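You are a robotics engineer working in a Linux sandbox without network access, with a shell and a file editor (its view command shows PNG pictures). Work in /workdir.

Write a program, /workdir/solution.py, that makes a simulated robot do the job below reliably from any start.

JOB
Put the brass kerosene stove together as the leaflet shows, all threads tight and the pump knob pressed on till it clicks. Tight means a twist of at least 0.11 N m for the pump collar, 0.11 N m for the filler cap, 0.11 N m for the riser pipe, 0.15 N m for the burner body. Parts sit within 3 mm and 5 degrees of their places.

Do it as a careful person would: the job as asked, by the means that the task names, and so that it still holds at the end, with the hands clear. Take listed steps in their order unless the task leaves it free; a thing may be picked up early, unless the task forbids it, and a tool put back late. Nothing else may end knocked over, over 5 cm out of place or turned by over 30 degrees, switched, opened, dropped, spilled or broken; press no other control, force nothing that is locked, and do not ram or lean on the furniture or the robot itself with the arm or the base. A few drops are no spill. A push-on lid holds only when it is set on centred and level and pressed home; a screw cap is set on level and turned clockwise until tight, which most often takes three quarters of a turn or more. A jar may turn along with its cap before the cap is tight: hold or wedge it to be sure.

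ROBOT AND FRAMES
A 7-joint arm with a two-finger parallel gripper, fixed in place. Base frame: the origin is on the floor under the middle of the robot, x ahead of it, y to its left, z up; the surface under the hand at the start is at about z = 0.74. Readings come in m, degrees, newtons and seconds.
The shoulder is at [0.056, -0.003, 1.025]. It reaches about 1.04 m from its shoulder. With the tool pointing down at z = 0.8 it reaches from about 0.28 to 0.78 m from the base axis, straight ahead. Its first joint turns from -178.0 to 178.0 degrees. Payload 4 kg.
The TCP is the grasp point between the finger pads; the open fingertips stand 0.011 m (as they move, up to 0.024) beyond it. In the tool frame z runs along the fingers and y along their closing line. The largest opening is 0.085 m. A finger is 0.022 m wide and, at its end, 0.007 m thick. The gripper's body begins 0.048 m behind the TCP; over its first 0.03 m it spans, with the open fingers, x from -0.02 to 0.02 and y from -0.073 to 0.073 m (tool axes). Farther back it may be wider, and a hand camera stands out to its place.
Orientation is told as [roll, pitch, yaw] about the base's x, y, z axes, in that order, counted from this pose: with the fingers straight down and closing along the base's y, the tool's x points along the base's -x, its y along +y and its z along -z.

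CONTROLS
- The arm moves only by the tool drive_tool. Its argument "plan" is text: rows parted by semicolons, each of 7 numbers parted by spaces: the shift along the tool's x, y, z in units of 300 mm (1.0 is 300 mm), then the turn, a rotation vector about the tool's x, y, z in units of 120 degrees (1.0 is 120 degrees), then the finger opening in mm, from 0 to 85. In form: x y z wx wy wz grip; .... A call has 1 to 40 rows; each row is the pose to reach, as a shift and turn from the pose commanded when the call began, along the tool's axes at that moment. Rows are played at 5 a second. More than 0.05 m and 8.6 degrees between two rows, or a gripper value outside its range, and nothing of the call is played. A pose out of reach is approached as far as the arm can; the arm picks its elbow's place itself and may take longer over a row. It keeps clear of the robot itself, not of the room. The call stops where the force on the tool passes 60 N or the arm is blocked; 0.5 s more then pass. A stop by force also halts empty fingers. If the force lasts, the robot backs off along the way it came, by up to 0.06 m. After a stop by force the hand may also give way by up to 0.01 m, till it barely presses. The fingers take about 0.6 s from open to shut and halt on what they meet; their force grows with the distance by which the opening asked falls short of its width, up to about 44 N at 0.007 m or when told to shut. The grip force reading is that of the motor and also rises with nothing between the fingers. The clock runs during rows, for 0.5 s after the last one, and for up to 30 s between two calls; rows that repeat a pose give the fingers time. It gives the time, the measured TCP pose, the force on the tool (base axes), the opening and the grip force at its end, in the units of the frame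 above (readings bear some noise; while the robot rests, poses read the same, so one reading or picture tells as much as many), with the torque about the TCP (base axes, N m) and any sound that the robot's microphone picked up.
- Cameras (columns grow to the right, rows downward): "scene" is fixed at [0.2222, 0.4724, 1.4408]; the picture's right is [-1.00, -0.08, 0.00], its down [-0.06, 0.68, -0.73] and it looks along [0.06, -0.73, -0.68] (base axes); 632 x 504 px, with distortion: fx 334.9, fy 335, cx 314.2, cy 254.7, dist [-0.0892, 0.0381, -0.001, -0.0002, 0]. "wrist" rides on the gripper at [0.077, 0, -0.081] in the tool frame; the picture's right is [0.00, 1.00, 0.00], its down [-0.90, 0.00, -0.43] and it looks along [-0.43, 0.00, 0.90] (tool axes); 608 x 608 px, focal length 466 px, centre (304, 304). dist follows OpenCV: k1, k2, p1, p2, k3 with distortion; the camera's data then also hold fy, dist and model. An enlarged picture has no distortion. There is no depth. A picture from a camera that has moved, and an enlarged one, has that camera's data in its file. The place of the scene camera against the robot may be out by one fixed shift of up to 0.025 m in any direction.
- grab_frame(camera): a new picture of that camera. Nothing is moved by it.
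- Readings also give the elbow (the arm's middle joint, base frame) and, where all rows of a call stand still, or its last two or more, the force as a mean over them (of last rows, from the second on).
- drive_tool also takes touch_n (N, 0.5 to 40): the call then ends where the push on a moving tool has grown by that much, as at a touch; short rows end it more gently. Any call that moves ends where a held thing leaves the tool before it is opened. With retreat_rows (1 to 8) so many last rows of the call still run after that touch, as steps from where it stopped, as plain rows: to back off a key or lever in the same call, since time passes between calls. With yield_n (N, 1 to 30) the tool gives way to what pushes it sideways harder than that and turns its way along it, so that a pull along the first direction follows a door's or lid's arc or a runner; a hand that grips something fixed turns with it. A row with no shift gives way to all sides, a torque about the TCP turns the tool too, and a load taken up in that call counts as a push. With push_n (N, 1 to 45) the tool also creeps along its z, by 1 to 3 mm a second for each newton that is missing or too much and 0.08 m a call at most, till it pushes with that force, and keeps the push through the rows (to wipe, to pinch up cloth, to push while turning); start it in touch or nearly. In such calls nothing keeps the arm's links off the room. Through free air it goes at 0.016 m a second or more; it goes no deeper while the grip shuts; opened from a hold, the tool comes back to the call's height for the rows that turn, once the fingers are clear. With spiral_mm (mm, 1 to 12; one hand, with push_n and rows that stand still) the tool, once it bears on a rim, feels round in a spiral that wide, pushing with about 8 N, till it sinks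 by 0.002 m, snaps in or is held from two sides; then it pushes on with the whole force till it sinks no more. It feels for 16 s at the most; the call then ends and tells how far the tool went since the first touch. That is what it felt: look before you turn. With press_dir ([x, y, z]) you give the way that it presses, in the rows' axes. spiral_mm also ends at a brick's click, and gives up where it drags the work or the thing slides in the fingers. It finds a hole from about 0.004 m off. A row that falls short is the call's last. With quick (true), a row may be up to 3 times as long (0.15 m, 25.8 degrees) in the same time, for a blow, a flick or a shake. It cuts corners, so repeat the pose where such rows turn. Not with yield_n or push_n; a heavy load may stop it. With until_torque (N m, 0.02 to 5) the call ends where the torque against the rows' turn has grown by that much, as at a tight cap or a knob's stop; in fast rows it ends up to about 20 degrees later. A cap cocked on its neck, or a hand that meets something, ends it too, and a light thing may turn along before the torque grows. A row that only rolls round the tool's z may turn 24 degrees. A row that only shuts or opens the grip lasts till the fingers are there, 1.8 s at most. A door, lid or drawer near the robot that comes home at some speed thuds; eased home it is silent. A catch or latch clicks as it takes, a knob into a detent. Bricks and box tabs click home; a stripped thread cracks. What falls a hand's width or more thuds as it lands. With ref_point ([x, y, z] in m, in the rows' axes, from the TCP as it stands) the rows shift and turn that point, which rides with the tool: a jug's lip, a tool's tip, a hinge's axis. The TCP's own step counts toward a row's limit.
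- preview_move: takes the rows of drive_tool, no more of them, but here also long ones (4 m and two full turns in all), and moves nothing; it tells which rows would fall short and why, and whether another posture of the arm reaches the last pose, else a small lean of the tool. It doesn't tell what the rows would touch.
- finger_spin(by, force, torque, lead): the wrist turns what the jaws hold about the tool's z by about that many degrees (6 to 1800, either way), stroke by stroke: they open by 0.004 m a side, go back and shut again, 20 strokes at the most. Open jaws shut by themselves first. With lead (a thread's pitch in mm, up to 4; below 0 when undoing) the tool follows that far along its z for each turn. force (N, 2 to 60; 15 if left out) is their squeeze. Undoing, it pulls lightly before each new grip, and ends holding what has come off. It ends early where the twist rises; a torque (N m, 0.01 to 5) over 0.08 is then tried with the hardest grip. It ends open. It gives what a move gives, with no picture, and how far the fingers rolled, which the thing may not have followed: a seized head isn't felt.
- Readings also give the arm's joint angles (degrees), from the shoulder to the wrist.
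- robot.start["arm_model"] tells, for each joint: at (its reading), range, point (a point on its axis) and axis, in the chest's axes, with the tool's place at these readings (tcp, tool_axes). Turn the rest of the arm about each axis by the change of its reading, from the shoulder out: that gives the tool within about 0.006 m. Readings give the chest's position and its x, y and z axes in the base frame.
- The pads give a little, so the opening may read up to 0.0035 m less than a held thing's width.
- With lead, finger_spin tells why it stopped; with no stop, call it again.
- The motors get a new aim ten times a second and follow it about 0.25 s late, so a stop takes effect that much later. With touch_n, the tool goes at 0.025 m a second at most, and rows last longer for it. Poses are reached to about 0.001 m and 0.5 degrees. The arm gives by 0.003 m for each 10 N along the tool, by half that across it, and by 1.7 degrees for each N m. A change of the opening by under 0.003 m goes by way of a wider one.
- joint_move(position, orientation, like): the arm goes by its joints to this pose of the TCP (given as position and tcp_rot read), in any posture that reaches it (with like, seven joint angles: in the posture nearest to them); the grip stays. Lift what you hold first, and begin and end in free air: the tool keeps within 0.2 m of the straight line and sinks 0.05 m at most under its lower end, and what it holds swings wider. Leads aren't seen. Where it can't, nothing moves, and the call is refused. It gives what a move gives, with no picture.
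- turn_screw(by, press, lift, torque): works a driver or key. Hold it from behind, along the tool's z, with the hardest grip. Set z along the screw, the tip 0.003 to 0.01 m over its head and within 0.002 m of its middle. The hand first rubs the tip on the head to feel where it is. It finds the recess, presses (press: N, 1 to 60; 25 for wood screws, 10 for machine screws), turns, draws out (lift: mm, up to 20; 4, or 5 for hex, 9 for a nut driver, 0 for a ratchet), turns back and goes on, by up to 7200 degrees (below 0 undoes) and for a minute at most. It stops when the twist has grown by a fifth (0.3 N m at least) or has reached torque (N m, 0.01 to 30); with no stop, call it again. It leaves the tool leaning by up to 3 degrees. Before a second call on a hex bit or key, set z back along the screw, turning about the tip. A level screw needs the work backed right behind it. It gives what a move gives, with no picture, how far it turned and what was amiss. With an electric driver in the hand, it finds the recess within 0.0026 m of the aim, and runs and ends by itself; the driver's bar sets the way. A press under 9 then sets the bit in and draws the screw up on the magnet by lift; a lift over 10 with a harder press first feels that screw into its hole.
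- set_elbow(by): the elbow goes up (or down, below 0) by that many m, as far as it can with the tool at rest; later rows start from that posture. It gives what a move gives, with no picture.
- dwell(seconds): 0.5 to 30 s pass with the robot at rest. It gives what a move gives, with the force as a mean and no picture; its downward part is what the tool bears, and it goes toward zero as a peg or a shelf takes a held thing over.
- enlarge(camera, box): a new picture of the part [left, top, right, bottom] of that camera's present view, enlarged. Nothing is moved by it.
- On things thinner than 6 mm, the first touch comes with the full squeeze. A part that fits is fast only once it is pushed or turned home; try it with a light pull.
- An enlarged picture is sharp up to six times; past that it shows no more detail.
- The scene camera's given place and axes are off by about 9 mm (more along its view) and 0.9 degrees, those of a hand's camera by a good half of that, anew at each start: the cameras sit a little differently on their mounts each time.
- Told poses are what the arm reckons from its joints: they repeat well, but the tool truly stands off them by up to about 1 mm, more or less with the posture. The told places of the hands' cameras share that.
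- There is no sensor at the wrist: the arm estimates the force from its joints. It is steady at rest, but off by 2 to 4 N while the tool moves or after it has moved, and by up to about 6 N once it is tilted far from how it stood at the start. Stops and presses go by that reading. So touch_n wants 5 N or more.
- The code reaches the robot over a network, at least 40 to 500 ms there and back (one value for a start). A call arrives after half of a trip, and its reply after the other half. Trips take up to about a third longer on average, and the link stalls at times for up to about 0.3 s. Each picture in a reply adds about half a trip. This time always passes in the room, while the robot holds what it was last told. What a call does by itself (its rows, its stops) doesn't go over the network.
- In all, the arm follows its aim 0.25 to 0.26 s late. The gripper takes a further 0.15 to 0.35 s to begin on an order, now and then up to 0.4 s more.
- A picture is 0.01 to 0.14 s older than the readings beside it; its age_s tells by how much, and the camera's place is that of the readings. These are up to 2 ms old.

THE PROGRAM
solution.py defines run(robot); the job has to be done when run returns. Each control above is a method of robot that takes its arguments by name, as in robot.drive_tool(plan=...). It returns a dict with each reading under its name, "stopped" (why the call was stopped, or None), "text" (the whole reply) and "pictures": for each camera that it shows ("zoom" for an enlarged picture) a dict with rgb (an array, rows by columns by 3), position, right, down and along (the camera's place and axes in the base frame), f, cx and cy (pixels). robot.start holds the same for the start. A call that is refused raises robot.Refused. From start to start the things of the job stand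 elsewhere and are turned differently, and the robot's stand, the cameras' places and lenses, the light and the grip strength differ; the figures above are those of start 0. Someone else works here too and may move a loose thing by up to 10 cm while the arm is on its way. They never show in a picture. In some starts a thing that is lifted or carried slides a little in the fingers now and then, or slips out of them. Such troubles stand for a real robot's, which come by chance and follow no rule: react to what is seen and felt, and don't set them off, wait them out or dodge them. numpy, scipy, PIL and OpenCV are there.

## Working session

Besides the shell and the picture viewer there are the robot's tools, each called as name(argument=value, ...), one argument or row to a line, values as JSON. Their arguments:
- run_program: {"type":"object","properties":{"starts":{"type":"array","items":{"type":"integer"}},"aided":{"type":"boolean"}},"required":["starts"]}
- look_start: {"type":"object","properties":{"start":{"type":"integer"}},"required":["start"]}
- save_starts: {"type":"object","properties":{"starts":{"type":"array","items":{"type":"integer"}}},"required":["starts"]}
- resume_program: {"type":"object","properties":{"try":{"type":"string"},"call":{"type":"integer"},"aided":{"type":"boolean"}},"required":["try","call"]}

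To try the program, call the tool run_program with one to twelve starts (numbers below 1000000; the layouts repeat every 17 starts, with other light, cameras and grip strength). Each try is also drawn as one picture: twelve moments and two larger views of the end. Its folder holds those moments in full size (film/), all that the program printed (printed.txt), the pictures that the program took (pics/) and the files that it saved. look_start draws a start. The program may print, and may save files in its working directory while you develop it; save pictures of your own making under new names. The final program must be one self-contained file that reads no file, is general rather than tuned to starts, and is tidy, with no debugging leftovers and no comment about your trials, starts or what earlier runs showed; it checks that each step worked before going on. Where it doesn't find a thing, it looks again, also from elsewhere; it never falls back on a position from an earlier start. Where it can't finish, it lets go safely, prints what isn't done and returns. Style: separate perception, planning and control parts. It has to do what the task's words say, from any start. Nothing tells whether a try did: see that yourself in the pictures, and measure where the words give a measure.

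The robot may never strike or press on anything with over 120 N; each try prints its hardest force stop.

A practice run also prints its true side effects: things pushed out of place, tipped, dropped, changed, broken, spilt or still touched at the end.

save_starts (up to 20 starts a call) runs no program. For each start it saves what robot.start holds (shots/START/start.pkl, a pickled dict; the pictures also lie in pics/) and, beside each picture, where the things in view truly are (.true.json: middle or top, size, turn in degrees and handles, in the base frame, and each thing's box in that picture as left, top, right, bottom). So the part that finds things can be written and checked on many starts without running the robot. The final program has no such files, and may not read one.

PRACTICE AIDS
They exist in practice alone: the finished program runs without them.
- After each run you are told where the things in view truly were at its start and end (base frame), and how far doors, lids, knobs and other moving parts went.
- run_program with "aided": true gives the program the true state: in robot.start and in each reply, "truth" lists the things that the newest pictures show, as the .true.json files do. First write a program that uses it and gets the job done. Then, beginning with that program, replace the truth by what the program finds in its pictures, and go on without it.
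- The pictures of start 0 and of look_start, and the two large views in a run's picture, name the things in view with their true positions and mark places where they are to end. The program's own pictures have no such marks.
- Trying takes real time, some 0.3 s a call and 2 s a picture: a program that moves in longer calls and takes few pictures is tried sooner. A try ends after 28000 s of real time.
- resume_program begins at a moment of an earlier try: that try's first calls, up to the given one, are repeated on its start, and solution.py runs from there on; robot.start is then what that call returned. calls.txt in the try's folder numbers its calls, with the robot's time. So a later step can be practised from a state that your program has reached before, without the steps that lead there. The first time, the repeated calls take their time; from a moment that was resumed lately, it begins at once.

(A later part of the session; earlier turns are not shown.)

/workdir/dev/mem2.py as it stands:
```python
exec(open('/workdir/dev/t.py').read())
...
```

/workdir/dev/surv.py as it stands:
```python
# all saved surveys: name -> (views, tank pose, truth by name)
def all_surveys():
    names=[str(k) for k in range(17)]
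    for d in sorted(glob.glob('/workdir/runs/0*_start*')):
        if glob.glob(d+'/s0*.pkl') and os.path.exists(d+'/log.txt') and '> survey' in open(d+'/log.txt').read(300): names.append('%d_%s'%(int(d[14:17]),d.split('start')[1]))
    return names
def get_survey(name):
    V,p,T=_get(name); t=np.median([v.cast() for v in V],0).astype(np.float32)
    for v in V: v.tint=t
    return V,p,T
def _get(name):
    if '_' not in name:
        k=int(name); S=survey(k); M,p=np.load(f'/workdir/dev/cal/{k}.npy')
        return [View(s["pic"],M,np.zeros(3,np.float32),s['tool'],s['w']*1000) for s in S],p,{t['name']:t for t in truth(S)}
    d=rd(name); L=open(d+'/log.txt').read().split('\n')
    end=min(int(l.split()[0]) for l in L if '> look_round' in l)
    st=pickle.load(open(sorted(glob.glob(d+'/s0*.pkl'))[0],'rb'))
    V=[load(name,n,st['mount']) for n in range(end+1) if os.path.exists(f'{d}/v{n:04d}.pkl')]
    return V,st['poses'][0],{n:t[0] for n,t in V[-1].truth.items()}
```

```bash
cd /workdir && wc -l src/*.py && ls dev && cat dev/a7.py && cat dev/mem2.py
```

```text
  113 src/00_head.py
  106 src/10_shapes.py
  184 src/20_models.py
  233 src/30_percept.py
  192 src/35_search.py
   63 src/36_locate.py
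  151 src/37_scene.py
  282 src/40_plan.py
  131 src/50_control.py
  358 src/60_job.py
 1813 total
M9.npy
a1.py
a2.py
a3.py
a4.py
a5.py
a6.py
a7.py
b1.py
b2.py
b3.py
b3s.py
cal
cal9.npy
d1.py
d2.py
d3.py
d4.py
d5.py
d6.py
d7.py
d8.py
e1.py
e2.py
e3.py
e3lib.py
e4.py
e5.py
e6.py
e7.py
e8.py
ed.py
ev.py
g0.py
g1.py
g2.py
g3.py
h1.py
hook.py
k1.py
k2.py
k3.py
l1.py
l2.py
l3.py
lg.sh
lib0.py
m1.py
m2.py
mem.py
mem2.py
mk.py
mont.py
overview.py
p1.py
p2.py
p3.py
p4.py
p5.py
r1.py
r2.py
r3.py
slips.py
st.py
st8.py
surv.py
sv.py
t.py
v.py
x1.py
x2.py
x3.py
x4.py
exec(open('/workdir/dev/t.py').read()); exec(open('/workdir/dev/surv.py').read())
for name in all_surveys()[int(sys.argv[1])::2]:
    V,p,TR=get_survey(name); sc=Scene(); sc.tank.pose=p; sc.find_rest(ColourMap(V,origin(p),560)); out=''
    for t in sc.parts:
        if t.pose is None: out+=f' {t.name}:MISSING'; continue
        if t.name=='stove leg': continue
        e=length((t.middle()-np.array(TR[t.name]['centre'])*1000)[:2])
        if e>(25 if t.period else 4): out+=f' {t.name}:e{e:.0f}'
    print(name,out,end='; ',flush=True)
exec(open('/workdir/dev/t.py').read())
import resource
for run,a,b,m in (('34_205',367,376,382),('34_205',45,56,62),('34_203',292,299,306)):
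    g,f,N,i=pickle.load(open(rd(run)+f'/m{m:04d}.pkl','rb'))
    V=[load(run,n) for n in range(a,b+1) if os.path.exists(f'{rd(run)}/v{n:04d}.pkl')]; sc=scene_of(V[-1]); p=sc.parts[i]
    S=sc.suspects(p,ColourMap(V,p.middle(),300)); M(f'suspects {len(V)} {[p.middle(s).round() for s in S[:2]]}')
    C=[load(run,k) for k in N]; r=sc.make_out(p,g,C); M(f'make_out {r[0]:.2f}')
```

```bash
cd /workdir && cat src/00_head.py src/10_shapes.py src/20_models.py
```

```text
"""Puts the brass kerosene stove together in the leaflet's order, guided by the wrist camera.

Lengths are in mm, angles in degrees, and poses are 4 x 4 matrices in the robot's base frame.
The parts of the file: geometry, models, perception, planning, control, and the job itself.
"""
import contextlib
import functools
import itertools
import math
import re
from dataclasses import dataclass, field

import cv2
import numpy as np
from scipy.optimize import least_squares, linear_sum_assignment
from scipy.spatial import KDTree
from scipy.spatial.transform import Rotation

# ---------------------------------------------------------------------------- geometry

X, Y, Z = np.eye(3)
SIX_WAYS = np.array([X, Y, Z, -X, -Y, -Z])


def frame(origin=(0, 0, 0), turn=(0, 0, 0)):
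    """The pose at `origin`, turned by the rotation vector `turn`."""
    pose = np.eye(4)
    pose[:3, :3] = cv2.Rodrigues(np.radians(np.asarray(turn, float)))[0]
    pose[:3, 3] = origin
    return pose


def apply(pose, points):
    return np.asarray(points, float) @ pose[:3, :3].T + pose[:3, 3]


def inverse(pose):
    return np.linalg.inv(pose)


def origin(pose):
    return pose[:3, 3].copy()


def turn_of(pose):
    return Rotation.from_matrix(pose[:3, :3]).as_rotvec(degrees=True)


def shifted(pose, by):
    return frame(by) @ pose


def at_height(pose, z):
    return shifted(pose, (z - pose[2, 3]) * Z)


def turned(pose, pivot, turn):
    """The pose turned about a point by a rotation vector, both in the base frame."""
    return frame(pivot, turn) @ shifted(pose, -pivot)


def turns(pose, angles, pivot=(0, 0, 0)):
    """The pose turned by each angle about the vertical through a point of its own frame."""
    return [turned(pose, apply(pose, pivot), angle * Z) for angle in angles]


def tilt_of(pose):
    return angle_between(pose[:3, 2], Z)


def blend(start, end, share):
    """The pose that lies by that share of the way from one pose to another."""
    way = inverse(start) @ end
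    return start @ frame(share * origin(way), share * turn_of(way))


def upright(pose, pivot=(0, 0, 0)):
    """The pose with its tilt taken out, about a point of its own frame."""
    return turned(pose, apply(pose, pivot), tilt_of(pose) * unit(np.cross(pose[:3, 2], Z)))


def length(vectors):
    return np.linalg.norm(vectors, axis=-1)


def unit(vectors):
    return vectors / np.maximum(length(vectors), 1e-12)[..., None]


def polar(radius, angle, z=0.0):
    return np.array([radius * math.cos(math.radians(angle)), radius * math.sin(math.radians(angle)), z])


def bearing(vector):
    return math.degrees(math.atan2(vector[1], vector[0]))


def angle_between(a, b):
    return math.degrees(math.acos(np.clip(unit(a) @ unit(b), -1, 1)))


def wrap(angle):
    return (angle + 180) % 360 - 180


def hand_pose(tcp, heading, lean=0.0):
    """A tool pose: fingers down, the camera toward `heading`, the fingertips swung that way by `lean`."""
    return frame(tcp, heading * Z) @ frame(turn=-lean * Y) @ frame(turn=180 * X)


def heading_of(tool):
    return bearing(np.cross(Z, tool[:3, 1]))


def spread(start, end, step):
    """Evenly spaced points on a line, each in the middle of its stretch."""
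    start, end = np.asarray(start, float), np.asarray(end, float)
    count = max(1, round(float(np.linalg.norm(end - start)) / step))
    return start + np.multiply.outer((np.arange(count) + 0.5) / count, end - start)


def circle(radius, z, step):
    """Points on a level circle round the z axis, with their tangents."""
    angles = spread(0, 2 * math.pi, min(step / max(radius, 0.1), 0.6))
    outward = np.stack([np.cos(angles), np.sin(angles), 0 * angles], 1)
    return radius * outward + z * Z, np.cross(Z, outward)


def stacked(pairs):
    return [np.concatenate(column) for column in zip(*pairs)]


class Lathe:
    """A turned shape, given by its outline of (radius, height) corners. A rough one has no edges to go by."""

    def __init__(self, colour, *outline, pose=np.eye(4), rough=False):
        self.colour, self.outline, self.pose, self.rough = colour, np.array(outline, float), pose, rough
        runs = unit(np.diff(self.outline, axis=0))
        sharp = np.r_[True, (runs[1:] * runs[:-1]).sum(1) < 0.88, True] & (self.outline[:, 0] > 0)
        self.creases = np.unique(self.outline[sharp], axis=0)

    def edges(self, eye, step):
        """The creases and the silhouette as seen from `eye`: points and tangents."""
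        found = [circle(r, z, step) for r, z in self.creases]
        for (r0, z0), (r1, z1) in itertools.pairwise(self.outline):
            if abs(z1 - z0) < step:
                continue
            cosine = (r0 + (eye[2] - z0) * (r1 - r0) / (z1 - z0)) / max(length(eye[:2]), 1e-6)
            if abs(cosine) < 1:
                for side in (-1, 1):
                    angle = bearing(eye) + side * math.degrees(math.acos(cosine))
                    start, end = polar(r0, angle, z0), polar(r1, angle, z1)
                    points = spread(start, end, max(2 * step, abs(z1 - z0) / 16))
                    found.append((points, np.tile(unit(end - start), (len(points), 1))))
        return stacked(found)

    def hides(self, points, eye):
        """Whether the shape stands between each point and the eye."""
        start, run = self.outline[:-1], np.diff(self.outline, axis=0)
        nz, nr = (unit(run) * (-1, 1)).T
        p, d = points.T[:, :, None], (eye - points).T[:, :, None]
        rest = nr * start[:, 0] + nz * (start[:, 1] - p[2])
        a = nr ** 2 * (d[0] ** 2 + d[1] ** 2) - (nz * d[2]) ** 2 + 1e-9
        b = nr ** 2 * (p[0] * d[0] + p[1] * d[1]) + rest * nz * d[2]
        square = b * b - a * (nr ** 2 * (p[0] ** 2 + p[1] ** 2) - rest ** 2)
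        pierced = (nr == 0) | (square * length(eye - points)[:, None] ** 2 > 0.05 * a * a)
        hidden = np.zeros(len(points), bool)
        for side in (-1, 1):
            t = (side * np.sqrt(np.maximum(square, 0)) - b) / a
            hit = p + t * d
            out, up = np.hypot(hit[0], hit[1]) - start[:, 0], hit[2] - start[:, 1]
            along = up * nr - out * nz
            on_face = (np.abs(out * nr + up * nz) < 0.05) & (along >= 0) & (along <= length(run))
            between = (t * length(eye - points)[:, None] > 0.3) & (t < 1)
            hidden |= (pierced & on_face & between).any(1)
        return hidden

    def skin(self, step):
        rings = [self.outline] + [spread(a, b, step) for a, b in itertools.pairwise(self.outline)
                                  if length(b - a) > step]
        return np.concatenate([circle(r, z, step)[0] for r, z in np.concatenate(rings)])


class Block:
    """A box between two opposite corners."""

    def __init__(self, colour, corner, opposite, pose=np.eye(4)):
        self.colour, self.pose, self.rough = colour, pose, False
        self.low, self.high = np.sort(np.array([corner, opposite], float), axis=0)
        self.corners = np.array(list(itertools.product(*zip(self.low, self.high))))

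    def edges(self, eye, step):
        lines = [(spread(a, b, step), unit(b - a)) for a, b in itertools.combinations(self.corners, 2)
                 if np.count_nonzero(a - b) == 1]
        return stacked((points, np.tile(along, (len(points), 1))) for points, along in lines)

    def hides(self, points, eye):
        ray = eye - points + 1e-9
        first, second = (self.low + 0.1 - points) / ray, (self.high - 0.1 - points) / ray
        return np.minimum(first, second).max(1).clip(0) < np.maximum(first, second).min(1).clip(None, 1)

    def skin(self, step):
        axes = [np.linspace(a, b, math.ceil((b - a) / step) + 1) for a, b in zip(self.low, self.high)]
        points = np.stack(np.meshgrid(*axes), -1).reshape(-1, 3)
        return points[((points == self.low) | (points == self.high)).any(1)]

    def distance(self, points):
        """How far the points are from the box; below zero inside it."""
        out = np.asfortranarray(np.maximum(self.low - points, points - self.high))
        return length(out.clip(0)) + out.max(-1).clip(None, 0)


def hidden_by(shapes, pose, points, eye):
    hidden = np.zeros(len(points), bool)
    for shape in shapes:
        back = inverse(pose @ shape.pose)
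        hidden |= shape.hides(apply(back, points), apply(back, eye))
    return hidden


# ---------------------------------------------------------------------------- models

TABLE = 740.0
LEG_SITES = [polar(94, angle) for angle in (0, 120, -120)]
PUMP_SITE, FILLER_SITE = polar(58, 60), polar(58, -60)
PITCH, THREAD_DEPTH = 1.5, 4.5


@dataclass(eq=False)
class Thing:
    """A rigid thing. Standing upright, its own frame has z up and its origin under its middle."""
    name: str
    shapes: list
    period: float = 0        # the turn about z after which it looks the same; 0 for a round thing
    probes: tuple = None     # points on it and beside it, where its outline from above won't do
    pose: np.ndarray = None  # None while it isn't known where it is

    def __post_init__(self):
        self.radius, self.height = length(self.skin()[:, :2]).max(), self.skin()[:, 2].max()
        self.extent, self.colour = math.hypot(self.radius, self.height / 2), self.shapes[0].colour

    @functools.cache
    def skin(self, step=3.0):
        return np.concatenate([apply(shape.pose, shape.skin(step)) for shape in self.shapes])

    def middle(self, pose=None):
        return apply(self.pose if pose is None else pose, self.height / 2 * Z)

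    def points(self, step=20.0):
        return apply(self.pose, self.skin(step))

    def grounded(self, pose):
        """The pose, raised or lowered until the thing touches the table."""
        return shifted(pose, (TABLE - apply(pose, self.skin())[:, 2].min()) * Z)

    def rests(self):
        """The poses in which it can rest on the table, upright first."""
        skin, rests = self.skin(), [frame(TABLE * Z)]
        if not self.period:
            centre = skin[:, 2].mean() * Z
            tipped = [frame(turn=tilt * Y) @ frame(-centre) for tilt in range(55, 182)]
            heights = [-apply(pose, skin)[:, 2].min() for pose in tipped]
            rests += [self.grounded(tipped[i]) for i in range(1, len(tipped) - 1)
                      if heights[i - 1] > heights[i] <= heights[i + 1]]
        return rests


@dataclass(eq=False, kw_only=True)
class Part(Thing):
    seat: np.ndarray         # where its foot belongs, in the tank's frame
    entry: float             # how far above its seat it first meets its counterpart
    grip: np.ndarray         # the middle of where the pads hold it, in its own frame
    width: float             # its width there
    depth: float             # how far below the grip the fingertips may reach
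    on_rod: bool = False     # whether that is the pump rod, which may lean
    twist: float = 0         # the torque that its thread gets, N m
    peg: tuple = None        # where its foot stands in the peg block
    clicks: bool = False

    @functools.cache
    def waist(self):
        """Points 1 mm apart on the upright line through the grip, where the part is as wide as at the grip."""
        skin = self.skin(1.0)
        as_wide = np.abs(2 * length(skin[:, :2]) - self.width) < max(2.6, 0.11 * self.width)
        heights = skin[as_wide | bool(self.period), 2]
        return self.grip * (1, 1, 0) + np.outer(np.unique(heights.round()), Z)

    def is_at(self, place, pose):
        """Whether the part, at that pose, stands upright in that place."""
        return tilt_of(pose) < 4 and length(origin(pose) - origin(place)) < (5 if self.slim else 2.5)

    @property
    def fastened(self):
        return bool(self.twist) or self.clicks

    @property
    def sag(self):
        """The extra room that it needs below it when carried, since a long part can slide far in the fingers."""
        return float(np.clip(self.extent - 25, 0, 25))

    @property
    def large(self):
        return self.extent > 42

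    @property
    def slim(self):
        return bool(self.height > 8 * self.radius)


def make_tank():
    def tube(site, outer, bore, foot, top):
        return Lathe("brass", (outer, foot), (outer, top), (bore + 1.5, top), (bore, top - 1.5), (bore, foot),
                     (0, foot), pose=frame(site))

    body = Lathe("brass", (0, 4), (80, 4), (80, 30), (82.3, 34), (80, 35), (80, 52), (74, 64), (0, 73))
    return Thing("tank", [body, tube(0 * Z, 12.5, 6.8, 72, 82), tube(PUMP_SITE, 11.5, 8.4, 67, 125),
                          tube(FILLER_SITE, 11.5, 7, 67, 86), *(tube(site, 9.5, 5.3, 8, 60) for site in LEG_SITES)],
                 period=360)


def make_peg_block():
    return Thing("peg block", [Block("wood", (-115, -25, 0), (115, 25, 48))], period=180)


def make_leaflet():
    slope = frame((0, -76, 0), 60 * X)

    def border(out):
        corners = [(-210 - out, 120, 0), (-210 - out, -out, 0), (210 + out, -out, 0), (210 + out, 120, 0)]
        return apply(slope, np.concatenate([spread(a, b, 20) for a, b in itertools.pairwise(corners)]))

    return Thing("leaflet", [Block("paper", (-210, 0, -0.3), (210, 305, 0), slope)], 360, (border(-14), border(14)))


def make_parts():
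    """The stove's parts in the leaflet's order."""
    cap = (11.8, 10.5), (11.8, 1.5), (13.3, 0), (15.2, 0), (15, 16)
    filler = [Lathe("brass", (0, 10.5), *cap, (8, 18.7)), Lathe("red", (8, 19.5), (0, 19.5))]
    riser = [Lathe("brass", (7, 32), (7, 44.5), (12, 44.5), (12, 47.5), (5, 47.5), (5, 61), (4, 63), (0, 63)),
             Lathe("brass", (6, 10), (12, 10), (12, 32), (7, 32), rough=True),
             Lathe("brass", (0, 0), (4.8, 0), (6, 1.2), (6, 10))]
    rod = [Lathe("brass", (3, 36), (7.4, 36), (7.4, 40), (3, 40)),
           Lathe("leather", (0, 0), (6.5, 0), (8, 1.5), (8, 16), (3, 16)),
           Lathe("mirror", (3, 16), (3, 86.5), (2.55, 88), (0, 88))]
    collar = Lathe("brass", (3.5, 12.5), (5.4, 10.5), *cap, (5.4, 16), (3.5, 14), (3.5, 12.5))
    cup = Lathe("brass", (5.4, 1), (6.4, 0), (24, 0), (27, 15), (23.5, 15), (20.5, 3), (6.2, 3), (5.4, 2), (5.4, 1))
    burner = Lathe("brass", (0, 13), (5.3, 13), (5.3, 1.2), (6.5, 0), (9, 0), (9, 15.5), (16.5, 22), (18.7, 22),
                   (18.7, 34), (7.5, 34), (7.5, 40), (6.1, 43), (0, 43))
    thimble = Lathe("steel", (0, 12), (8, 12), (8, 1.5), (9.5, 0), (11.85, 0), (11.85, 13.5), (9, 16), (0, 16))
    flame_cap = Lathe("dark", (0, 18), (12.7, 18), (12.7, 1.5), (14.2, 0), (17, 0), (17, 20), (12, 22.3), (7, 23),
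                      (0, 23))
    shield = Lathe("blue", (27.5, 0), (30.5, 0), (30.5, 50), (27.5, 50), (27.5, 8), (23.3, 8), (23.3, 5),
                   (27.5, 5), (27.5, 0))
    knob = Lathe("dark", (0, 10), (3.2, 10), (3.2, 1.5), (4.7, 0), (8.5, 0), (8.5, 11), (13, 15), (13, 23),
                 (9, 27), (0, 27))
    leg = Lathe("steel", (0, 0), (4, 0), (5, 1.5), (5, 165), (3.25, 165), (3.25, 172), (1.25, 178), (0, 178))
    ring = [Lathe("dark", (74, 0), (86, 0), (86, 4), (74, 4), (74, 0)),
            *(Lathe("dark", (4, 2), (6, 0), (11, 0), (11, 12), (4, 12), (4, 2), pose=frame(s)) for s in LEG_SITES),
            *(Block("dark", (-86, -2.5, 4), (-46, 2.5, 20), frame(turn=angle * Z)) for angle in (0, 120, -120))]
    return [
        Part("filler cap", filler, seat=FILLER_SITE + 76 * Z, entry=10, grip=9 * Z, width=30, depth=6, twist=0.22),
        Part("riser pipe", riser, seat=72 * Z, entry=10, grip=38 * Z, width=24.5, depth=18, twist=0.22,
             peg=(-90, 0, 38)),
        Part("pump rod", rod, seat=PUMP_SITE + 69 * Z, entry=56, grip=78 * Z, width=6, depth=10, peg=(-45, 0, 6),
             probes=(38 * Z + 2 * SIX_WAYS, 38 * Z + 22 * SIX_WAYS)),
        Part("pump collar", [collar], seat=PUMP_SITE + 115 * Z, entry=42, grip=9 * Z, width=30, depth=6,
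             on_rod=True, twist=0.22),
        Part("spirit cup", [cup], seat=119.5 * Z, entry=15.5, grip=13 * Z, width=54, depth=10),
        Part("burner body", [burner], seat=122.5 * Z, entry=12.5, grip=28 * Z, width=37.5, depth=9, twist=0.28),
        Part("burner thimble", [thimble], seat=156.5 * Z, entry=9, grip=9 * Z, width=24, depth=6.5),
        Part("flame cap", [flame_cap], seat=156.5 * Z, entry=16, grip=13 * Z, width=34, depth=9),
        Part("wind shield", [shield], seat=129.5 * Z, entry=51, grip=40 * Z, width=61, depth=12),
        Part("pump knob", [knob], seat=PUMP_SITE + 147 * Z, entry=10, grip=19 * Z, width=26, depth=9,
             on_rod=True, clicks=True),
        *(Part("stove leg", [leg], seat=site + 22 * Z, entry=38, grip=154 * Z, width=10, depth=11, peg=(45 * i, 0, 6))
          for i, site in enumerate(LEG_SITES)),
        Part("pan ring", ring, 120, seat=187 * Z, entry=13, grip=np.array([-58, 0, 13]), width=5, depth=8),
    ]


def fingertip(opening):
    """How far the fingertips stand beyond the TCP."""
    return np.interp(opening, (5, 30, 55, 70, 85), (24.1, 23.3, 19.7, 16.0, 10.7))


@functools.cache
def finger_blocks(opening):
    """The two fingertips, the fingers and their knuckles, in the tool's frame."""
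    half, tip = opening / 2, fingertip(opening)
    return [Block("dark", (-11, side * half, tip - top), (11, side * (half + thick), tip - bottom))
            for thick, bottom, top in ((8, 0, 16), (15, 16, 50), (30, 47, 100)) for side in (-1, 1)]


@functools.cache
def hand_blocks(opening):
    """The fingers, their linkage, the gripper's body and the cameras, in the tool's frame."""
    widest = max(opening / 2 + 31, 65)
    steps = [(min(opening / 2 + out, widest), fingertip(opening) - back) for out, back in ((35, 45), (43, 57), (65, 71))]
    boxes = (*(((-20, -wide, -100), (20, wide, front)) for wide, front in steps), ((-40, -40, -320), (40, 40, -100)),
             ((-53, -17, -125), (-30, 17, -80)), ((62, -20, -120), (97, 20, -80)),
             ((38, -20, -145), (70, 20, -105)), ((0, -45, -170), (75, 45, -145)))
    return finger_blocks(opening) + [Block("dark", *box) for box in boxes]
```

```bash
cd /workdir && cat src/30_percept.py src/35_search.py src/36_locate.py
```

```text
# ---------------------------------------------------------------------------- perception

def ramp(values, zero, one):
    return np.clip((values - zero) / (one - zero), 0, 1)


def sample(image, pixels, outside=0.0):
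    """Reads the image at an array of (column, row) places, between pixels too."""
    grid = pixels.astype(np.float32).reshape(len(pixels), -1, 2)
    values = cv2.remap(image, grid, None, cv2.INTER_LINEAR, borderValue=(outside,) * 4)
    return values.reshape(pixels.shape[:-1] + image.shape[2:])


class View:
    """A picture of the wrist camera.

    All views share `mount`, the camera's true pose against its told one, and `tint`, its colour cast.
    """

    def __init__(self, picture, mount, tint, tool, opening):
        self.rgb = np.asarray(picture["rgb"])
        self.focal = picture["f"]
        self.centre = np.array([picture["cx"], picture["cy"]]) - 0.5
        self.told = frame(1000 * np.array(picture["position"]))
        axes = np.transpose([picture["right"], picture["down"], picture["along"]])
        self.told[:3, :3] = Rotation.from_matrix(axes).as_matrix()
        self.mount, self.tint, self.tool, self.opening = mount, tint, tool, opening

    @property
    def pose(self):
        return self.told @ self.mount

    def project(self, points):
        local = apply(inverse(self.pose), points)
        return self.focal * local[..., :2] / local[..., 2:].clip(1) + self.centre

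    def pixel_size(self, point):
        return max(apply(inverse(self.pose), point)[2], 50) / self.focal

    def shows(self, points):
        """Whether the points are in the picture and not behind the fingers."""
        pixels = self.project(points)
        inside = ((pixels > 3) & (pixels < np.array(self.rgb.shape[1::-1]) - 4)).all(1)
        inside[inside] = ~hidden_by(finger_blocks(self.opening + 3), self.tool, points[inside], origin(self.pose))
        return inside

    @functools.lru_cache(6)
    def smooth(self, blur):
        """The picture's logarithm, blurred."""
        return cv2.GaussianBlur(np.log(self.rgb + np.float32(8)), (0, 0), blur)

    @functools.lru_cache(10)
    def edge_field(self, blur):
        """Per pixel: cosine and sine of twice the edge normal's angle, scaled by how clear the edge is."""
        gx, gy = (cv2.Sobel(self.smooth(blur), -1, dx, 1 - dx) for dx in (1, 0))
        xx, yy, xy = (sum(cv2.split(product)) for product in (gx * gx, gy * gy, gx * gy))
        floor = 6 * np.median(xx + yy) + (0.25 / blur) ** 2
        return np.dstack([xx - yy, 2 * xy]) / (xx + yy + floor)[..., None]

    def cast(self):
        """How far the fingertips' colour is from their own warm grey."""
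        tips = np.concatenate([pad.skin(2) for pad in finger_blocks(self.opening)[:2]])
        seen = sample(self.smooth(1), self.project(apply(self.tool, tips)), math.nan)
        return np.nanmedian(seen - seen[:, 1:2], axis=0) - (0.12, 0, -0.12)

    @functools.lru_cache(12)
    def likeness(self, colour):
        """How much each pixel looks like that material, from 0 to 1; not a number on the fingers."""
        red, green, blue = (layer - cast for layer, cast in zip(cv2.split(self.smooth(1)), self.tint))
        likeness = COLOURS[colour](red - green, green - blue, np.exp(green)).astype(np.float32)
        for pad in finger_blocks(self.opening):
            outline = cv2.convexHull(self.project(apply(self.tool, pad.corners)).astype(np.int32))
            cv2.fillConvexPoly(likeness, outline, math.nan)
        return likeness


def greyness(warm, yellow):
    return ramp(np.hypot(warm - 0.04, 0.7 * (yellow - 0.08)), 0.26, 0.12)


COLOURS = {
    "red": lambda warm, yellow, light: ramp(warm - 1.3 * yellow.clip(None, 0.3), 0.0, 0.1),
    "brass": lambda warm, yellow, light: np.maximum(ramp(yellow - 1.6 * warm.clip(0.12), 0.0, 0.15),
                                                    ramp(light, 230, 250)),
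    "wood": lambda warm, yellow, light: ramp(np.hypot(warm - 0.28, 0.7 * (yellow - 0.42)), 0.17, 0.09),
    "leather": lambda warm, yellow, light: ramp(warm, 0.0, 0.1),
    "dark": lambda warm, yellow, light: greyness(warm, yellow),
    "steel": lambda warm, yellow, light: greyness(warm, yellow) * ramp(light, 55, 100),
    "mirror": lambda warm, yellow, light: np.ones_like(light),
    "paper": lambda warm, yellow, light: ramp(warm - yellow, 0.03, -0.03) * ramp(light, 70, 120),
    "blue": lambda warm, yellow, light: ramp(warm + yellow, -0.03, -0.3),
}


def in_sight(points, thing, pose, view, others):
    """Which of the points on the thing are hidden neither by itself nor by the others."""
    seen = view.shows(points)
    eye = origin(view.pose)
    seen[seen] = ~hidden_by(thing.shapes, pose, points[seen], eye)
    for other in others:
        if other is not thing:
            to_middle = other.middle() - eye
            near = seen & (length(np.cross(unit(points - eye), to_middle)) < other.extent)
            if near.any():
                seen[near] = ~hidden_by(other.shapes, other.pose, points[near], eye)
    return seen


def visible_edges(thing, pose, view, others=(), spacing=5.0):
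    """The thing's edge points and tangents, in its own frame, that the view would show at that pose."""
    step = spacing * view.pixel_size(thing.middle(pose))
    found = []
    for shape in thing.shapes:
        if not shape.rough:
            points, tangents = shape.edges(origin(inverse(pose @ shape.pose) @ view.pose), step)
            found.append((apply(shape.pose, points), tangents @ shape.pose[:3, :3].T))
    points, tangents = stacked(found)
    seen = in_sight(apply(pose, points), thing, pose, view, others)
    return points[seen], tangents[seen]


def edge_pixels(view, pose, points, tangents):
    """Where edge points fall in the picture, and the edges' normals there."""
    pixels = view.project(apply(pose, points))
    along = unit(view.project(apply(pose, points + 0.1 * tangents)) - pixels)
    return pixels, along[:, ::-1] * (1, -1)


def edge_match(thing, pose, view, others=(), shifts=np.zeros((1, 3)), grain=0.3):
    """For each shift of the pose: the summed agreement of the model's edges with the picture; and their number."""
    blur = max(1, round(0.7 * grain / view.pixel_size(thing.middle(pose))))
    points, tangents = visible_edges(thing, pose, view, others, 2 + 2 * blur)
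    if len(points) == 0:
        return np.zeros(len(shifts)), 0
    nx, ny = edge_pixels(view, pose, points, tangents)[1].T
    found = sample(view.edge_field(blur), view.project(apply(pose, points) + shifts[:, None]))
    return found[..., 0] @ (nx * nx - ny * ny) + found[..., 1] @ (2 * nx * ny), len(points)


def support(thing, pose, views, others=(), shifts=np.zeros((1, 3)), grain=0.3):
    """How well the pictures bear out the model at each shift of the pose, from 0 to 1."""
    sums, counts = zip(*(edge_match(thing, pose, view, others, shifts, grain) for view in views))
    return sum(sums) / (sum(counts) + 10)


def evidence(thing, pose, views, others=()):
    """Tells two poses of one thing apart: the more edges are borne out and the fewer are missing, the better."""
    return sum(agreed[0] - 0.2 * count for agreed, count in (edge_match(thing, pose, view, others) for view in views))


def merit(thing, pose, views, others=()):
    """The edges' support, cut down where one of the thing's colours is missing."""
    found = {}
    for view in views:
        for shape in thing.shapes:
            points = apply(pose @ shape.pose, shape.skin(max(2.5, thing.radius / 10)))
            points = points[in_sight(points, thing, pose, view, others)]
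            if len(points):
                found.setdefault(shape.colour, []).extend(sample(view.likeness(shape.colour), view.project(points)))
    shares = [np.nansum(values) / (np.isfinite(values).sum() + 1) for values in found.values() if len(values) > 8]
    return support(thing, pose, views, others)[0] * ramp(min(shares, default=0), 0.05, 0.3)


def ranked(thing, poses, views, reach, grain, others=(), axes=(X, Y), handicaps=0):
    """The poses, the best supported first, each shifted to its best place within `reach` along the axes."""
    limits = np.broadcast_to(np.round(np.divide(reach, grain)), len(axes))
    steps = np.array(list(itertools.product(*(np.arange(-limit, limit + 1) for limit in limits))))
    shifts = grain * steps[length(steps / (limits + 0.5)) <= 1] @ axes
    scores = np.array([support(thing, pose, views, others, shifts, grain) for pose in poses])
    return [shifted(poses[i], shifts[scores[i].argmax()]) for i in np.argsort(handicaps - scores.max(1))]


def best_shift(*arguments, **options):
    return ranked(*arguments, **options)[0]


def edge_offsets(view, pixels, normals, reach):
    """Along each normal: the way to the likeliest edge within `reach` pixels, and how clear that edge is."""
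    steps = np.arange(-math.ceil(2 * reach) - 3, math.ceil(2 * reach) + 4) / 2
    line = sample(view.smooth(1), pixels[:, None] + normals[:, None] * steps[:, None], np.nan)
    slope = np.nan_to_num(length(line[:, 4:] - line[:, :-4]))
    before, here, after, steps = slope[:, :-2], slope[:, 1:-1], slope[:, 2:], steps[3:-3]
    merit = ((here > before) & (here >= after)) * np.sqrt(here) * np.exp(-(steps / reach) ** 2)
    best = np.arange(len(pixels)), merit.argmax(1)
    bend = np.minimum(before[best] - 2 * here[best] + after[best], -1e-9)
    offsets = steps[best[1]] + (0.25 * (before[best] - after[best]) / bend).clip(-0.5, 0.5)
    field_there = sample(view.edge_field(1), pixels + normals * offsets[:, None])
    nx, ny = normals.T
    clear = field_there[:, 0] * (nx * nx - ny * ny) + field_there[:, 1] * 2 * nx * ny
    return offsets, ramp(clear, 0.15, 0.7) * (merit[best] > 0)


def twist_columns(points, pulls, about):
    """How a shift and a turn in the frame `about` move each point along its pull."""
    axes = about[:3, :3]
    return np.hstack([pulls @ axes, np.radians(np.cross(points - origin(about), pulls) @ axes)])


def refine(thing, pose, views, play, others=(), reach=1.5, pivot=None, mount_play=(0,) * 6):
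    """Fits the model's edges to those in the pictures and returns the better pose.

    `play` tells how far the pose may be off: three shifts and three turns in the frame `pivot`
    (the thing's own by default). With `mount_play` the camera's mount is corrected as well.
    """
    play = np.array([*play, *mount_play], float)
    pivot = np.eye(4) if pivot is None else inverse(pose) @ pivot
    total = np.zeros(12)
    for turn, part in enumerate((1, 1, 0.7, 0.5, 0.4, 0.3, 0.2, 0.2, 0.2)):
        if turn in (0, 4):
            edges = [visible_edges(thing, pose, view, others) for view in views]
        normal, right = np.eye(12), -total
        for view, (points, tangents) in zip(views, edges):
            if len(points) == 0:
                continue
            world = apply(pose, points)
            span = max(1.5, part * reach / view.pixel_size(world.mean(0)))
            pixels, normals = edge_pixels(view, pose, points, tangents)
            offsets, weights = edge_offsets(view, pixels, normals, span)
            weights = weights / (1 + (3 * offsets / span) ** 2) / (2 * span) ** 2
            local = apply(inverse(view.pose), world)
            pulls = np.column_stack([normals, -(normals * local[:, :2]).sum(1) / local[:, 2]])
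            pulls = pulls * view.focal / local[:, 2:] @ view.pose[:3, :3].T
            rows = np.hstack([twist_columns(world, pulls, pose @ pivot),
                              -twist_columns(world, pulls, view.pose)]) * play
            normal, right = normal + rows.T * weights @ rows, right + rows.T * weights @ offsets
        step = np.linalg.solve(normal, right)
        total += step
        step *= play
        pose = pose @ pivot @ frame(step[:3], step[3:6]) @ inverse(pivot)
        views[0].mount[:] = views[0].mount @ frame(step[6:9], step[9:])
    return pose


class ColourMap:
    """What several pictures say together about the materials in the room above a part of the table."""
    CELL, STOREY = 4.0, 10.0

    def __init__(self, views, centre, reach):
        steps = np.arange(-reach, reach + 1, self.CELL)
        self.places = np.dstack([*np.meshgrid(centre[0] + steps, centre[1] + steps), np.zeros((len(steps),) * 2)])
        self.views, self.layers = views, {}

    def layer(self, colour, storey):
        if (colour, storey) not in self.layers:
            points = self.places + (TABLE + storey * self.STOREY) * Z
            seen = np.array([sample(view.likeness(colour), view.project(points), np.nan) for view in self.views])
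            self.layers[colour, storey] = np.nansum(seen, 0) / (np.isfinite(seen).sum(0) + 0.5).astype(np.float32)
        return self.layers[colour, storey]

    def share(self, colour, probes):
        """For each place: the share of the probe points that have that colour, were the thing there."""
        total = 0
        for x, y, z in probes:
            layer = self.layer(colour, round((z - TABLE) / self.STOREY))
            move = np.float32([[1, 0, -x / self.CELL], [0, 1, -y / self.CELL]])
            total = total + cv2.warpAffine(layer, move, layer.shape, flags=cv2.INTER_NEAREST)
        return total / len(probes)

    def spots(self, thing, rest, angles, count, taken=(), grounds=("red",)):
        """The likeliest poses: where the thing's colour lies in its shape, with those of the grounds round it."""
        on, beside = probes_of(thing, rest)
        colour, headings = thing.colour, [frame(turn=angle * Z) for angle in angles]

        def set_off(probes):
            return np.minimum(sum(self.share(ground, probes) for ground in grounds if ground != colour), 1)

        scores = np.array([self.share(colour, apply(turn, on)) * set_off(apply(turn, beside)) for turn in headings])
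        best = scores.max(0)
        for other in taken:
            skin = other.points(4)
            cells = (skin[skin[:, 2] > TABLE + 5] - self.places[0, 0])[:, :2] / self.CELL
            for cell in np.unique(cells.round().astype(int), axis=0):
                cv2.circle(best, cell, 2, 0, -1)
        for _ in range(count):
            cell = np.unravel_index(best.argmax(), best.shape)
            if best[cell] < 0.08:
                return
            yield shifted(headings[scores[:, cell[0], cell[1]].argmax()] @ rest, self.places[cell])
            cv2.circle(best, cell[::-1], 6, 0, -1)

    def matches(self, thing, rest, others, fallen=False):
        """Fits the thing's model at its likeliest spots: the merit and the pose for each."""
        angles = range(0, 360 if fallen else thing.period or 360, 5) if has_heading(thing, rest) else [0]
        taken = [other for other in others if other.colour in ("paper", thing.colour) or not (fallen and thing.large)]
        grounds, coarse = ("red", "brass", "wood") if fallen else ("red",), max(1.0, thing.radius / 100)
        for pose in self.spots(thing, rest, angles, 4 if thing.period or thing.probes else 10, taken, grounds):
            if views := showing(self.views, thing, pose):
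                if fallen and thing.slim:
                    pose = fit_slim(thing, pose, views, others)
                else:
                    poses = turns(pose, likely_turns(thing, pose), thing.height / 2 * Z)
                    pose = best_shift(thing, poses, views, 8 * coarse, 1.4 * coarse, others)
                pose = polish(thing, pose, views, others, 2 * coarse, fallen and len(views) > 1)
                yield merit(thing, pose, views, others), pose


def showing(views, thing, pose):
    return [view for view in views if view.shows(apply(pose, thing.skin(20))).mean() > 0.3]


def end_for_end(thing, pose):
    return pose @ frame(thing.height * Z, 180 * X)


def polish(thing, pose, views, others, reach, free=False):
    """Refines the pose, on the level or else in every way."""
    if not free:
        play = 3, 3, 0, 0, 0, 2 * has_heading(thing, pose)
        return refine(thing, pose, views, play, others, reach, frame(thing.middle(pose)))
    for _ in range(2):
        play = 2, 2, 2, 6, 6, 2 * bool(thing.period)
        pose = refine(thing, pose, views, play, others, reach, pose @ frame(thing.height / 2 * Z))
    return pose


def fit_slim(part, guess, views, others):
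    """The pose of a fallen leg, whose colour tells its line, or of the pump rod, whose washer tells its place."""
    pivot = part.probes[0].mean(0) if part.probes else part.height / 2 * Z
    poses = turns(guess, likely_turns(part, guess), pivot)
    poses += [pose @ frame(2 * pivot, 180 * X) for pose in poses]
    return best_shift(part, poses, views, 6 if part.probes else (0, 6, 24), 1.4, others, guess[:3, :3].T)


def propped(part):
    """Poses of a large part that leans on something, or lies on top of it."""
    flat, slopes = part.rests()[0 if part.period else 1], (9, 18, 27, 38) + (52, 68) * part.slim
    poses = [flat @ frame(turn=roll * Z) for roll in range(0, part.period or 1, 30)]
    poses = [part.grounded(turned(pose, part.middle(pose), -slope * Y)) for pose in poses for slope in slopes]
    return poses + [shifted(flat, height * Z) for height in (48, 70)]


def perched(part, perch, views, others):
    """Fits the part round a spot on top of another thing, where colours may not tell: merits and poses."""
    poses = []
    for rest in part.rests():
        poses += turns(shifted(rest, perch - TABLE * Z), likely_turns(part, rest), part.height / 2 * Z)
    views = showing(views, part, poses[0])
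    if len(views) > 1:
        for pose in ranked(part, poses, views, (30, 30, 5), 2.5, axes=(X, Y, Z))[:3]:
            pose = polish(part, pose, views, others, 3, free=True)
            yield merit(part, pose, views, others), pose


def swayed(part, pose, angle):
    middle = part.height / 2 * Z
    return [pose @ frame(middle, (x, y, 0)) @ frame(-middle) for x in (-angle, 0, angle) for y in (-angle, 0, angle)]


def fit_freely(part, guess, views, others):
    """The pose of a part that is near the guess. A small part may lie any way up, a large one end for end."""
    if part.large:
        poses = swayed(part, guess, 4) + swayed(part, end_for_end(part, guess), 4)
    else:
        poses = [frame(part.middle(guess), heading * Z) @ frame(turn=tilt * Y) @ frame(-part.height / 2 * Z)
                 for tilt in range(0, 181, 15) for heading in spread(0, 360, 15 / (polar(1, tilt)[1] + 0.01))]
    fits = []
    for pose in [guess, *ranked(part, poses, views, (10, 10, 14), 2, others, guess[:3, :3].T)[:8]]:
        for way_round in (pose, end_for_end(part, pose)):
            near = best_shift(part, swayed(part, way_round, 1.5) if part.large else [way_round], views,
                              (2, 2, 5), 0.8, others, pose[:3, :3].T)
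            fits.append(polish(part, near, views, others, 0.8 if part.large else 1.5, free=True))
    best = max(fits, key=lambda fit: evidence(part, fit, views, others))
    usual = polish(part, best_shift(part, [usual_rest(part, best)], views, 2, 0.4, others), views, others, 0.8)
    return usual if 1.15 * evidence(part, usual, views, others) > evidence(part, best, views, others) else best


def usual_rest(part, pose):
    """About that pose, but lying flat on the table if the part is slim, and else standing on it."""
    rest = frame(turn=bearing(pose[:3, 0 if part.period else 2]) * Z) @ part.rests()[1 if part.slim else 0]
    return shifted(rest, (part.middle(pose) - part.middle(rest)) * (1, 1, 0))


def coincides(part, pose, points):
    """Whether a surface that is known already would make up the part's upper side, or run through its middle."""
    skin, known = apply(pose, part.skin()), KDTree(points)
    top = skin[~hidden_by(part.shapes, pose, skin + 0.1 * Z, part.middle(pose) + 100 * Z)]
    pierced = tilt_of(pose) > 20 and known.query(part.middle(pose))[0] < min(part.radius, part.height / 2, 8) - 3
    return pierced or (known.query(top)[0] < 3).mean() > 0.5


def plausibility(part, pose, views, others):
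    """From 0 to 1: a part isn't sunk in the table, and it is seldom half hidden unless it stands in a hole."""
    seen, whole = (sum(len(visible_edges(part, pose, view, near)[0]) for view in views) for near in (others, ()))
    sunk = (part.grounded(pose) - pose)[2, 3]
    return ramp(sunk, 7, 3) * (1 if tilt_of(pose) < 6 else ramp(seen / (whole + 1), 0.35, 0.9))


def has_heading(thing, pose):
    """Whether a turn about the vertical changes the thing's looks."""
    return bool(thing.period) or 4 < tilt_of(pose) < 174


def likely_turns(thing, pose):
    """By how much its heading may be off, if that is taken from its patch of colour."""
    if not has_heading(thing, pose):
        return [0]
    if thing.extent < 50 or thing.name == "tank":
        return np.arange(0, 360, 300 / max(thing.extent, 25))
    return range(-5, 6)


def probes_of(thing, pose, count=32):
    """Points on the top of the thing's main material, and points just beside the thing, as seen from above."""
    if thing.probes:
        return [apply(pose, points) for points in thing.probes]
    whole = apply(pose, thing.skin())
    main = apply(pose, Thing("main", [shape for shape in thing.shapes if shape.colour == thing.colour]).skin())
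    corner = whole[:, :2].min(0) - 20

    def disc(cells):
        return cv2.getStructuringElement(cv2.MORPH_ELLIPSE, (2 * cells + 1,) * 2)

    def grown(skin, cells):
        top = np.zeros((np.ptp(whole[:, :2], axis=0) / 2).astype(int) + 21, np.float32)
        np.maximum.at(top, tuple(((skin[:, :2] - corner) / 2).round().astype(int).T), skin[:, 2])
        return cv2.dilate(top, disc(cells))

    def chosen(heights):
        cells = np.argwhere(heights > 0)
        cells = cells[(np.arange(count) * 0.618 % 1 * len(cells)).astype(int)]
        return np.column_stack([cells * 2 + corner, heights[tuple(cells.T)]])

    return chosen(cv2.erode(grown(main, 2), disc(2))), chosen(grown(whole, 6) * (grown(whole, 4) == 0))

def sight_tank(tank, guess, view, angles):
    """The tank's pose as one view has it, while the camera's mount is still unknown: support and pose."""
    body = Thing("body", tank.shapes[:1])
    pose = best_shift(body, [shifted(guess, z * Z) for z in range(-20, 21, 5)], [view], 24, 2)
    pose = best_shift(tank, turns(pose, angles), [view], 4, 2)
    for reach in (4, 2):
        pose = refine(tank, pose, [view], (5, 5, 8, 0.5, 0.5, 3), reach=reach)
    return support(tank, pose, [view])[0], pose


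def calibrate(tank, sightings):
    """Sets the camera's mount so that all the (view, pose) sightings agree; returns the tank's pose."""
    views, marks = [view for view, _ in sightings], tank.skin(30)
    seen = [view.project(apply(pose, marks)) for view, pose in sightings]
    first = sightings[0][1]

    def settle(x):
        views[0].mount[:] = frame(x[:3], x[3:6] / 10)
        return frame((first[0, 3] + x[6], first[1, 3] + x[7], TABLE), (bearing(first[:3, 0]) + x[8]) * Z)

    def misses(x):
        world = apply(settle(x), marks)
        return np.concatenate([x, *((view.project(world) - at).ravel() for view, at in zip(views, seen))])

    pose = settle(least_squares(misses, np.zeros(9), loss="soft_l1").x)
    for reach in (2, 1):
        pose = refine(tank, pose, views, (5, 5, 0, 0, 0, 2), reach=reach, mount_play=(4, 4, 4, 0.5, 0.5, 0.5))
    return pose


def doubt(pose, expected):
    """How much more support it takes to believe that a held part has tipped from the expected pose to that one."""
    return 0.04 * math.sqrt(min(angle_between(pose[:3, 2], expected[:3, 2]), 9))


def fit_in_hand(part, view, slides, tilts):
    """The pose of a held part that may have slid down, and tipped about the closing line, by so much."""
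    def best(poses, reach):
        return best_shift(part, poses, [view], reach, 0.4, (), plane, [doubt(pose, part.pose) for pose in poses])

    def pinched(pose):
        points = apply(pose, part.waist())
        return points[length(points - apply(view.tool, (fingertip(part.width) - 8) * Z)).argmin()]

    level = frame(turn=heading_of(view.tool) * Z)
    plane, sways = level[:3, :2].T, part.large
    tipped = [turned(part.pose, pinched(part.pose), tilt * plane[1]) for tilt in tilts]
    from_above = tilt_of(view.tool) > 150
    pose = best([shifted(pose, -slide * Z) for pose in tipped for slide in slides], (6 if from_above else 0.8, 3))
    if sways:
        angles = itertools.product((-0.6, 0, 0.6), np.arange(-4, 4.1, 0.5))
        pose = best([turned(pose, pinched(pose), by @ plane) for by in angles], 0.4)
    play = (1, 1, 1, sways, sways or len(tilts) > 1, bool(part.period))
    return refine(part, pose, [view], play, reach=0.6, pivot=shifted(level, pinched(pose)))


def fit_within_play(part, seat, views, others):
    """The pose of a part on that seat: a slim one may lean in its socket, another may sit a little aside."""
    if not part.slim:
        return best_shift(part, turns(seat, (0, -0.6, 0.6) if part.period else [0]), views, 2, 0.2, others)
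    tip = Thing("tip", [Lathe("steel", *part.shapes[-1].outline.clip((0, 0.9 * part.height)))])
    aside = origin(best_shift(tip, [seat], views, 5, 0.2, others)) - origin(seat)
    return turned(seat, origin(seat), np.degrees(np.cross(Z, aside) / part.height))
```

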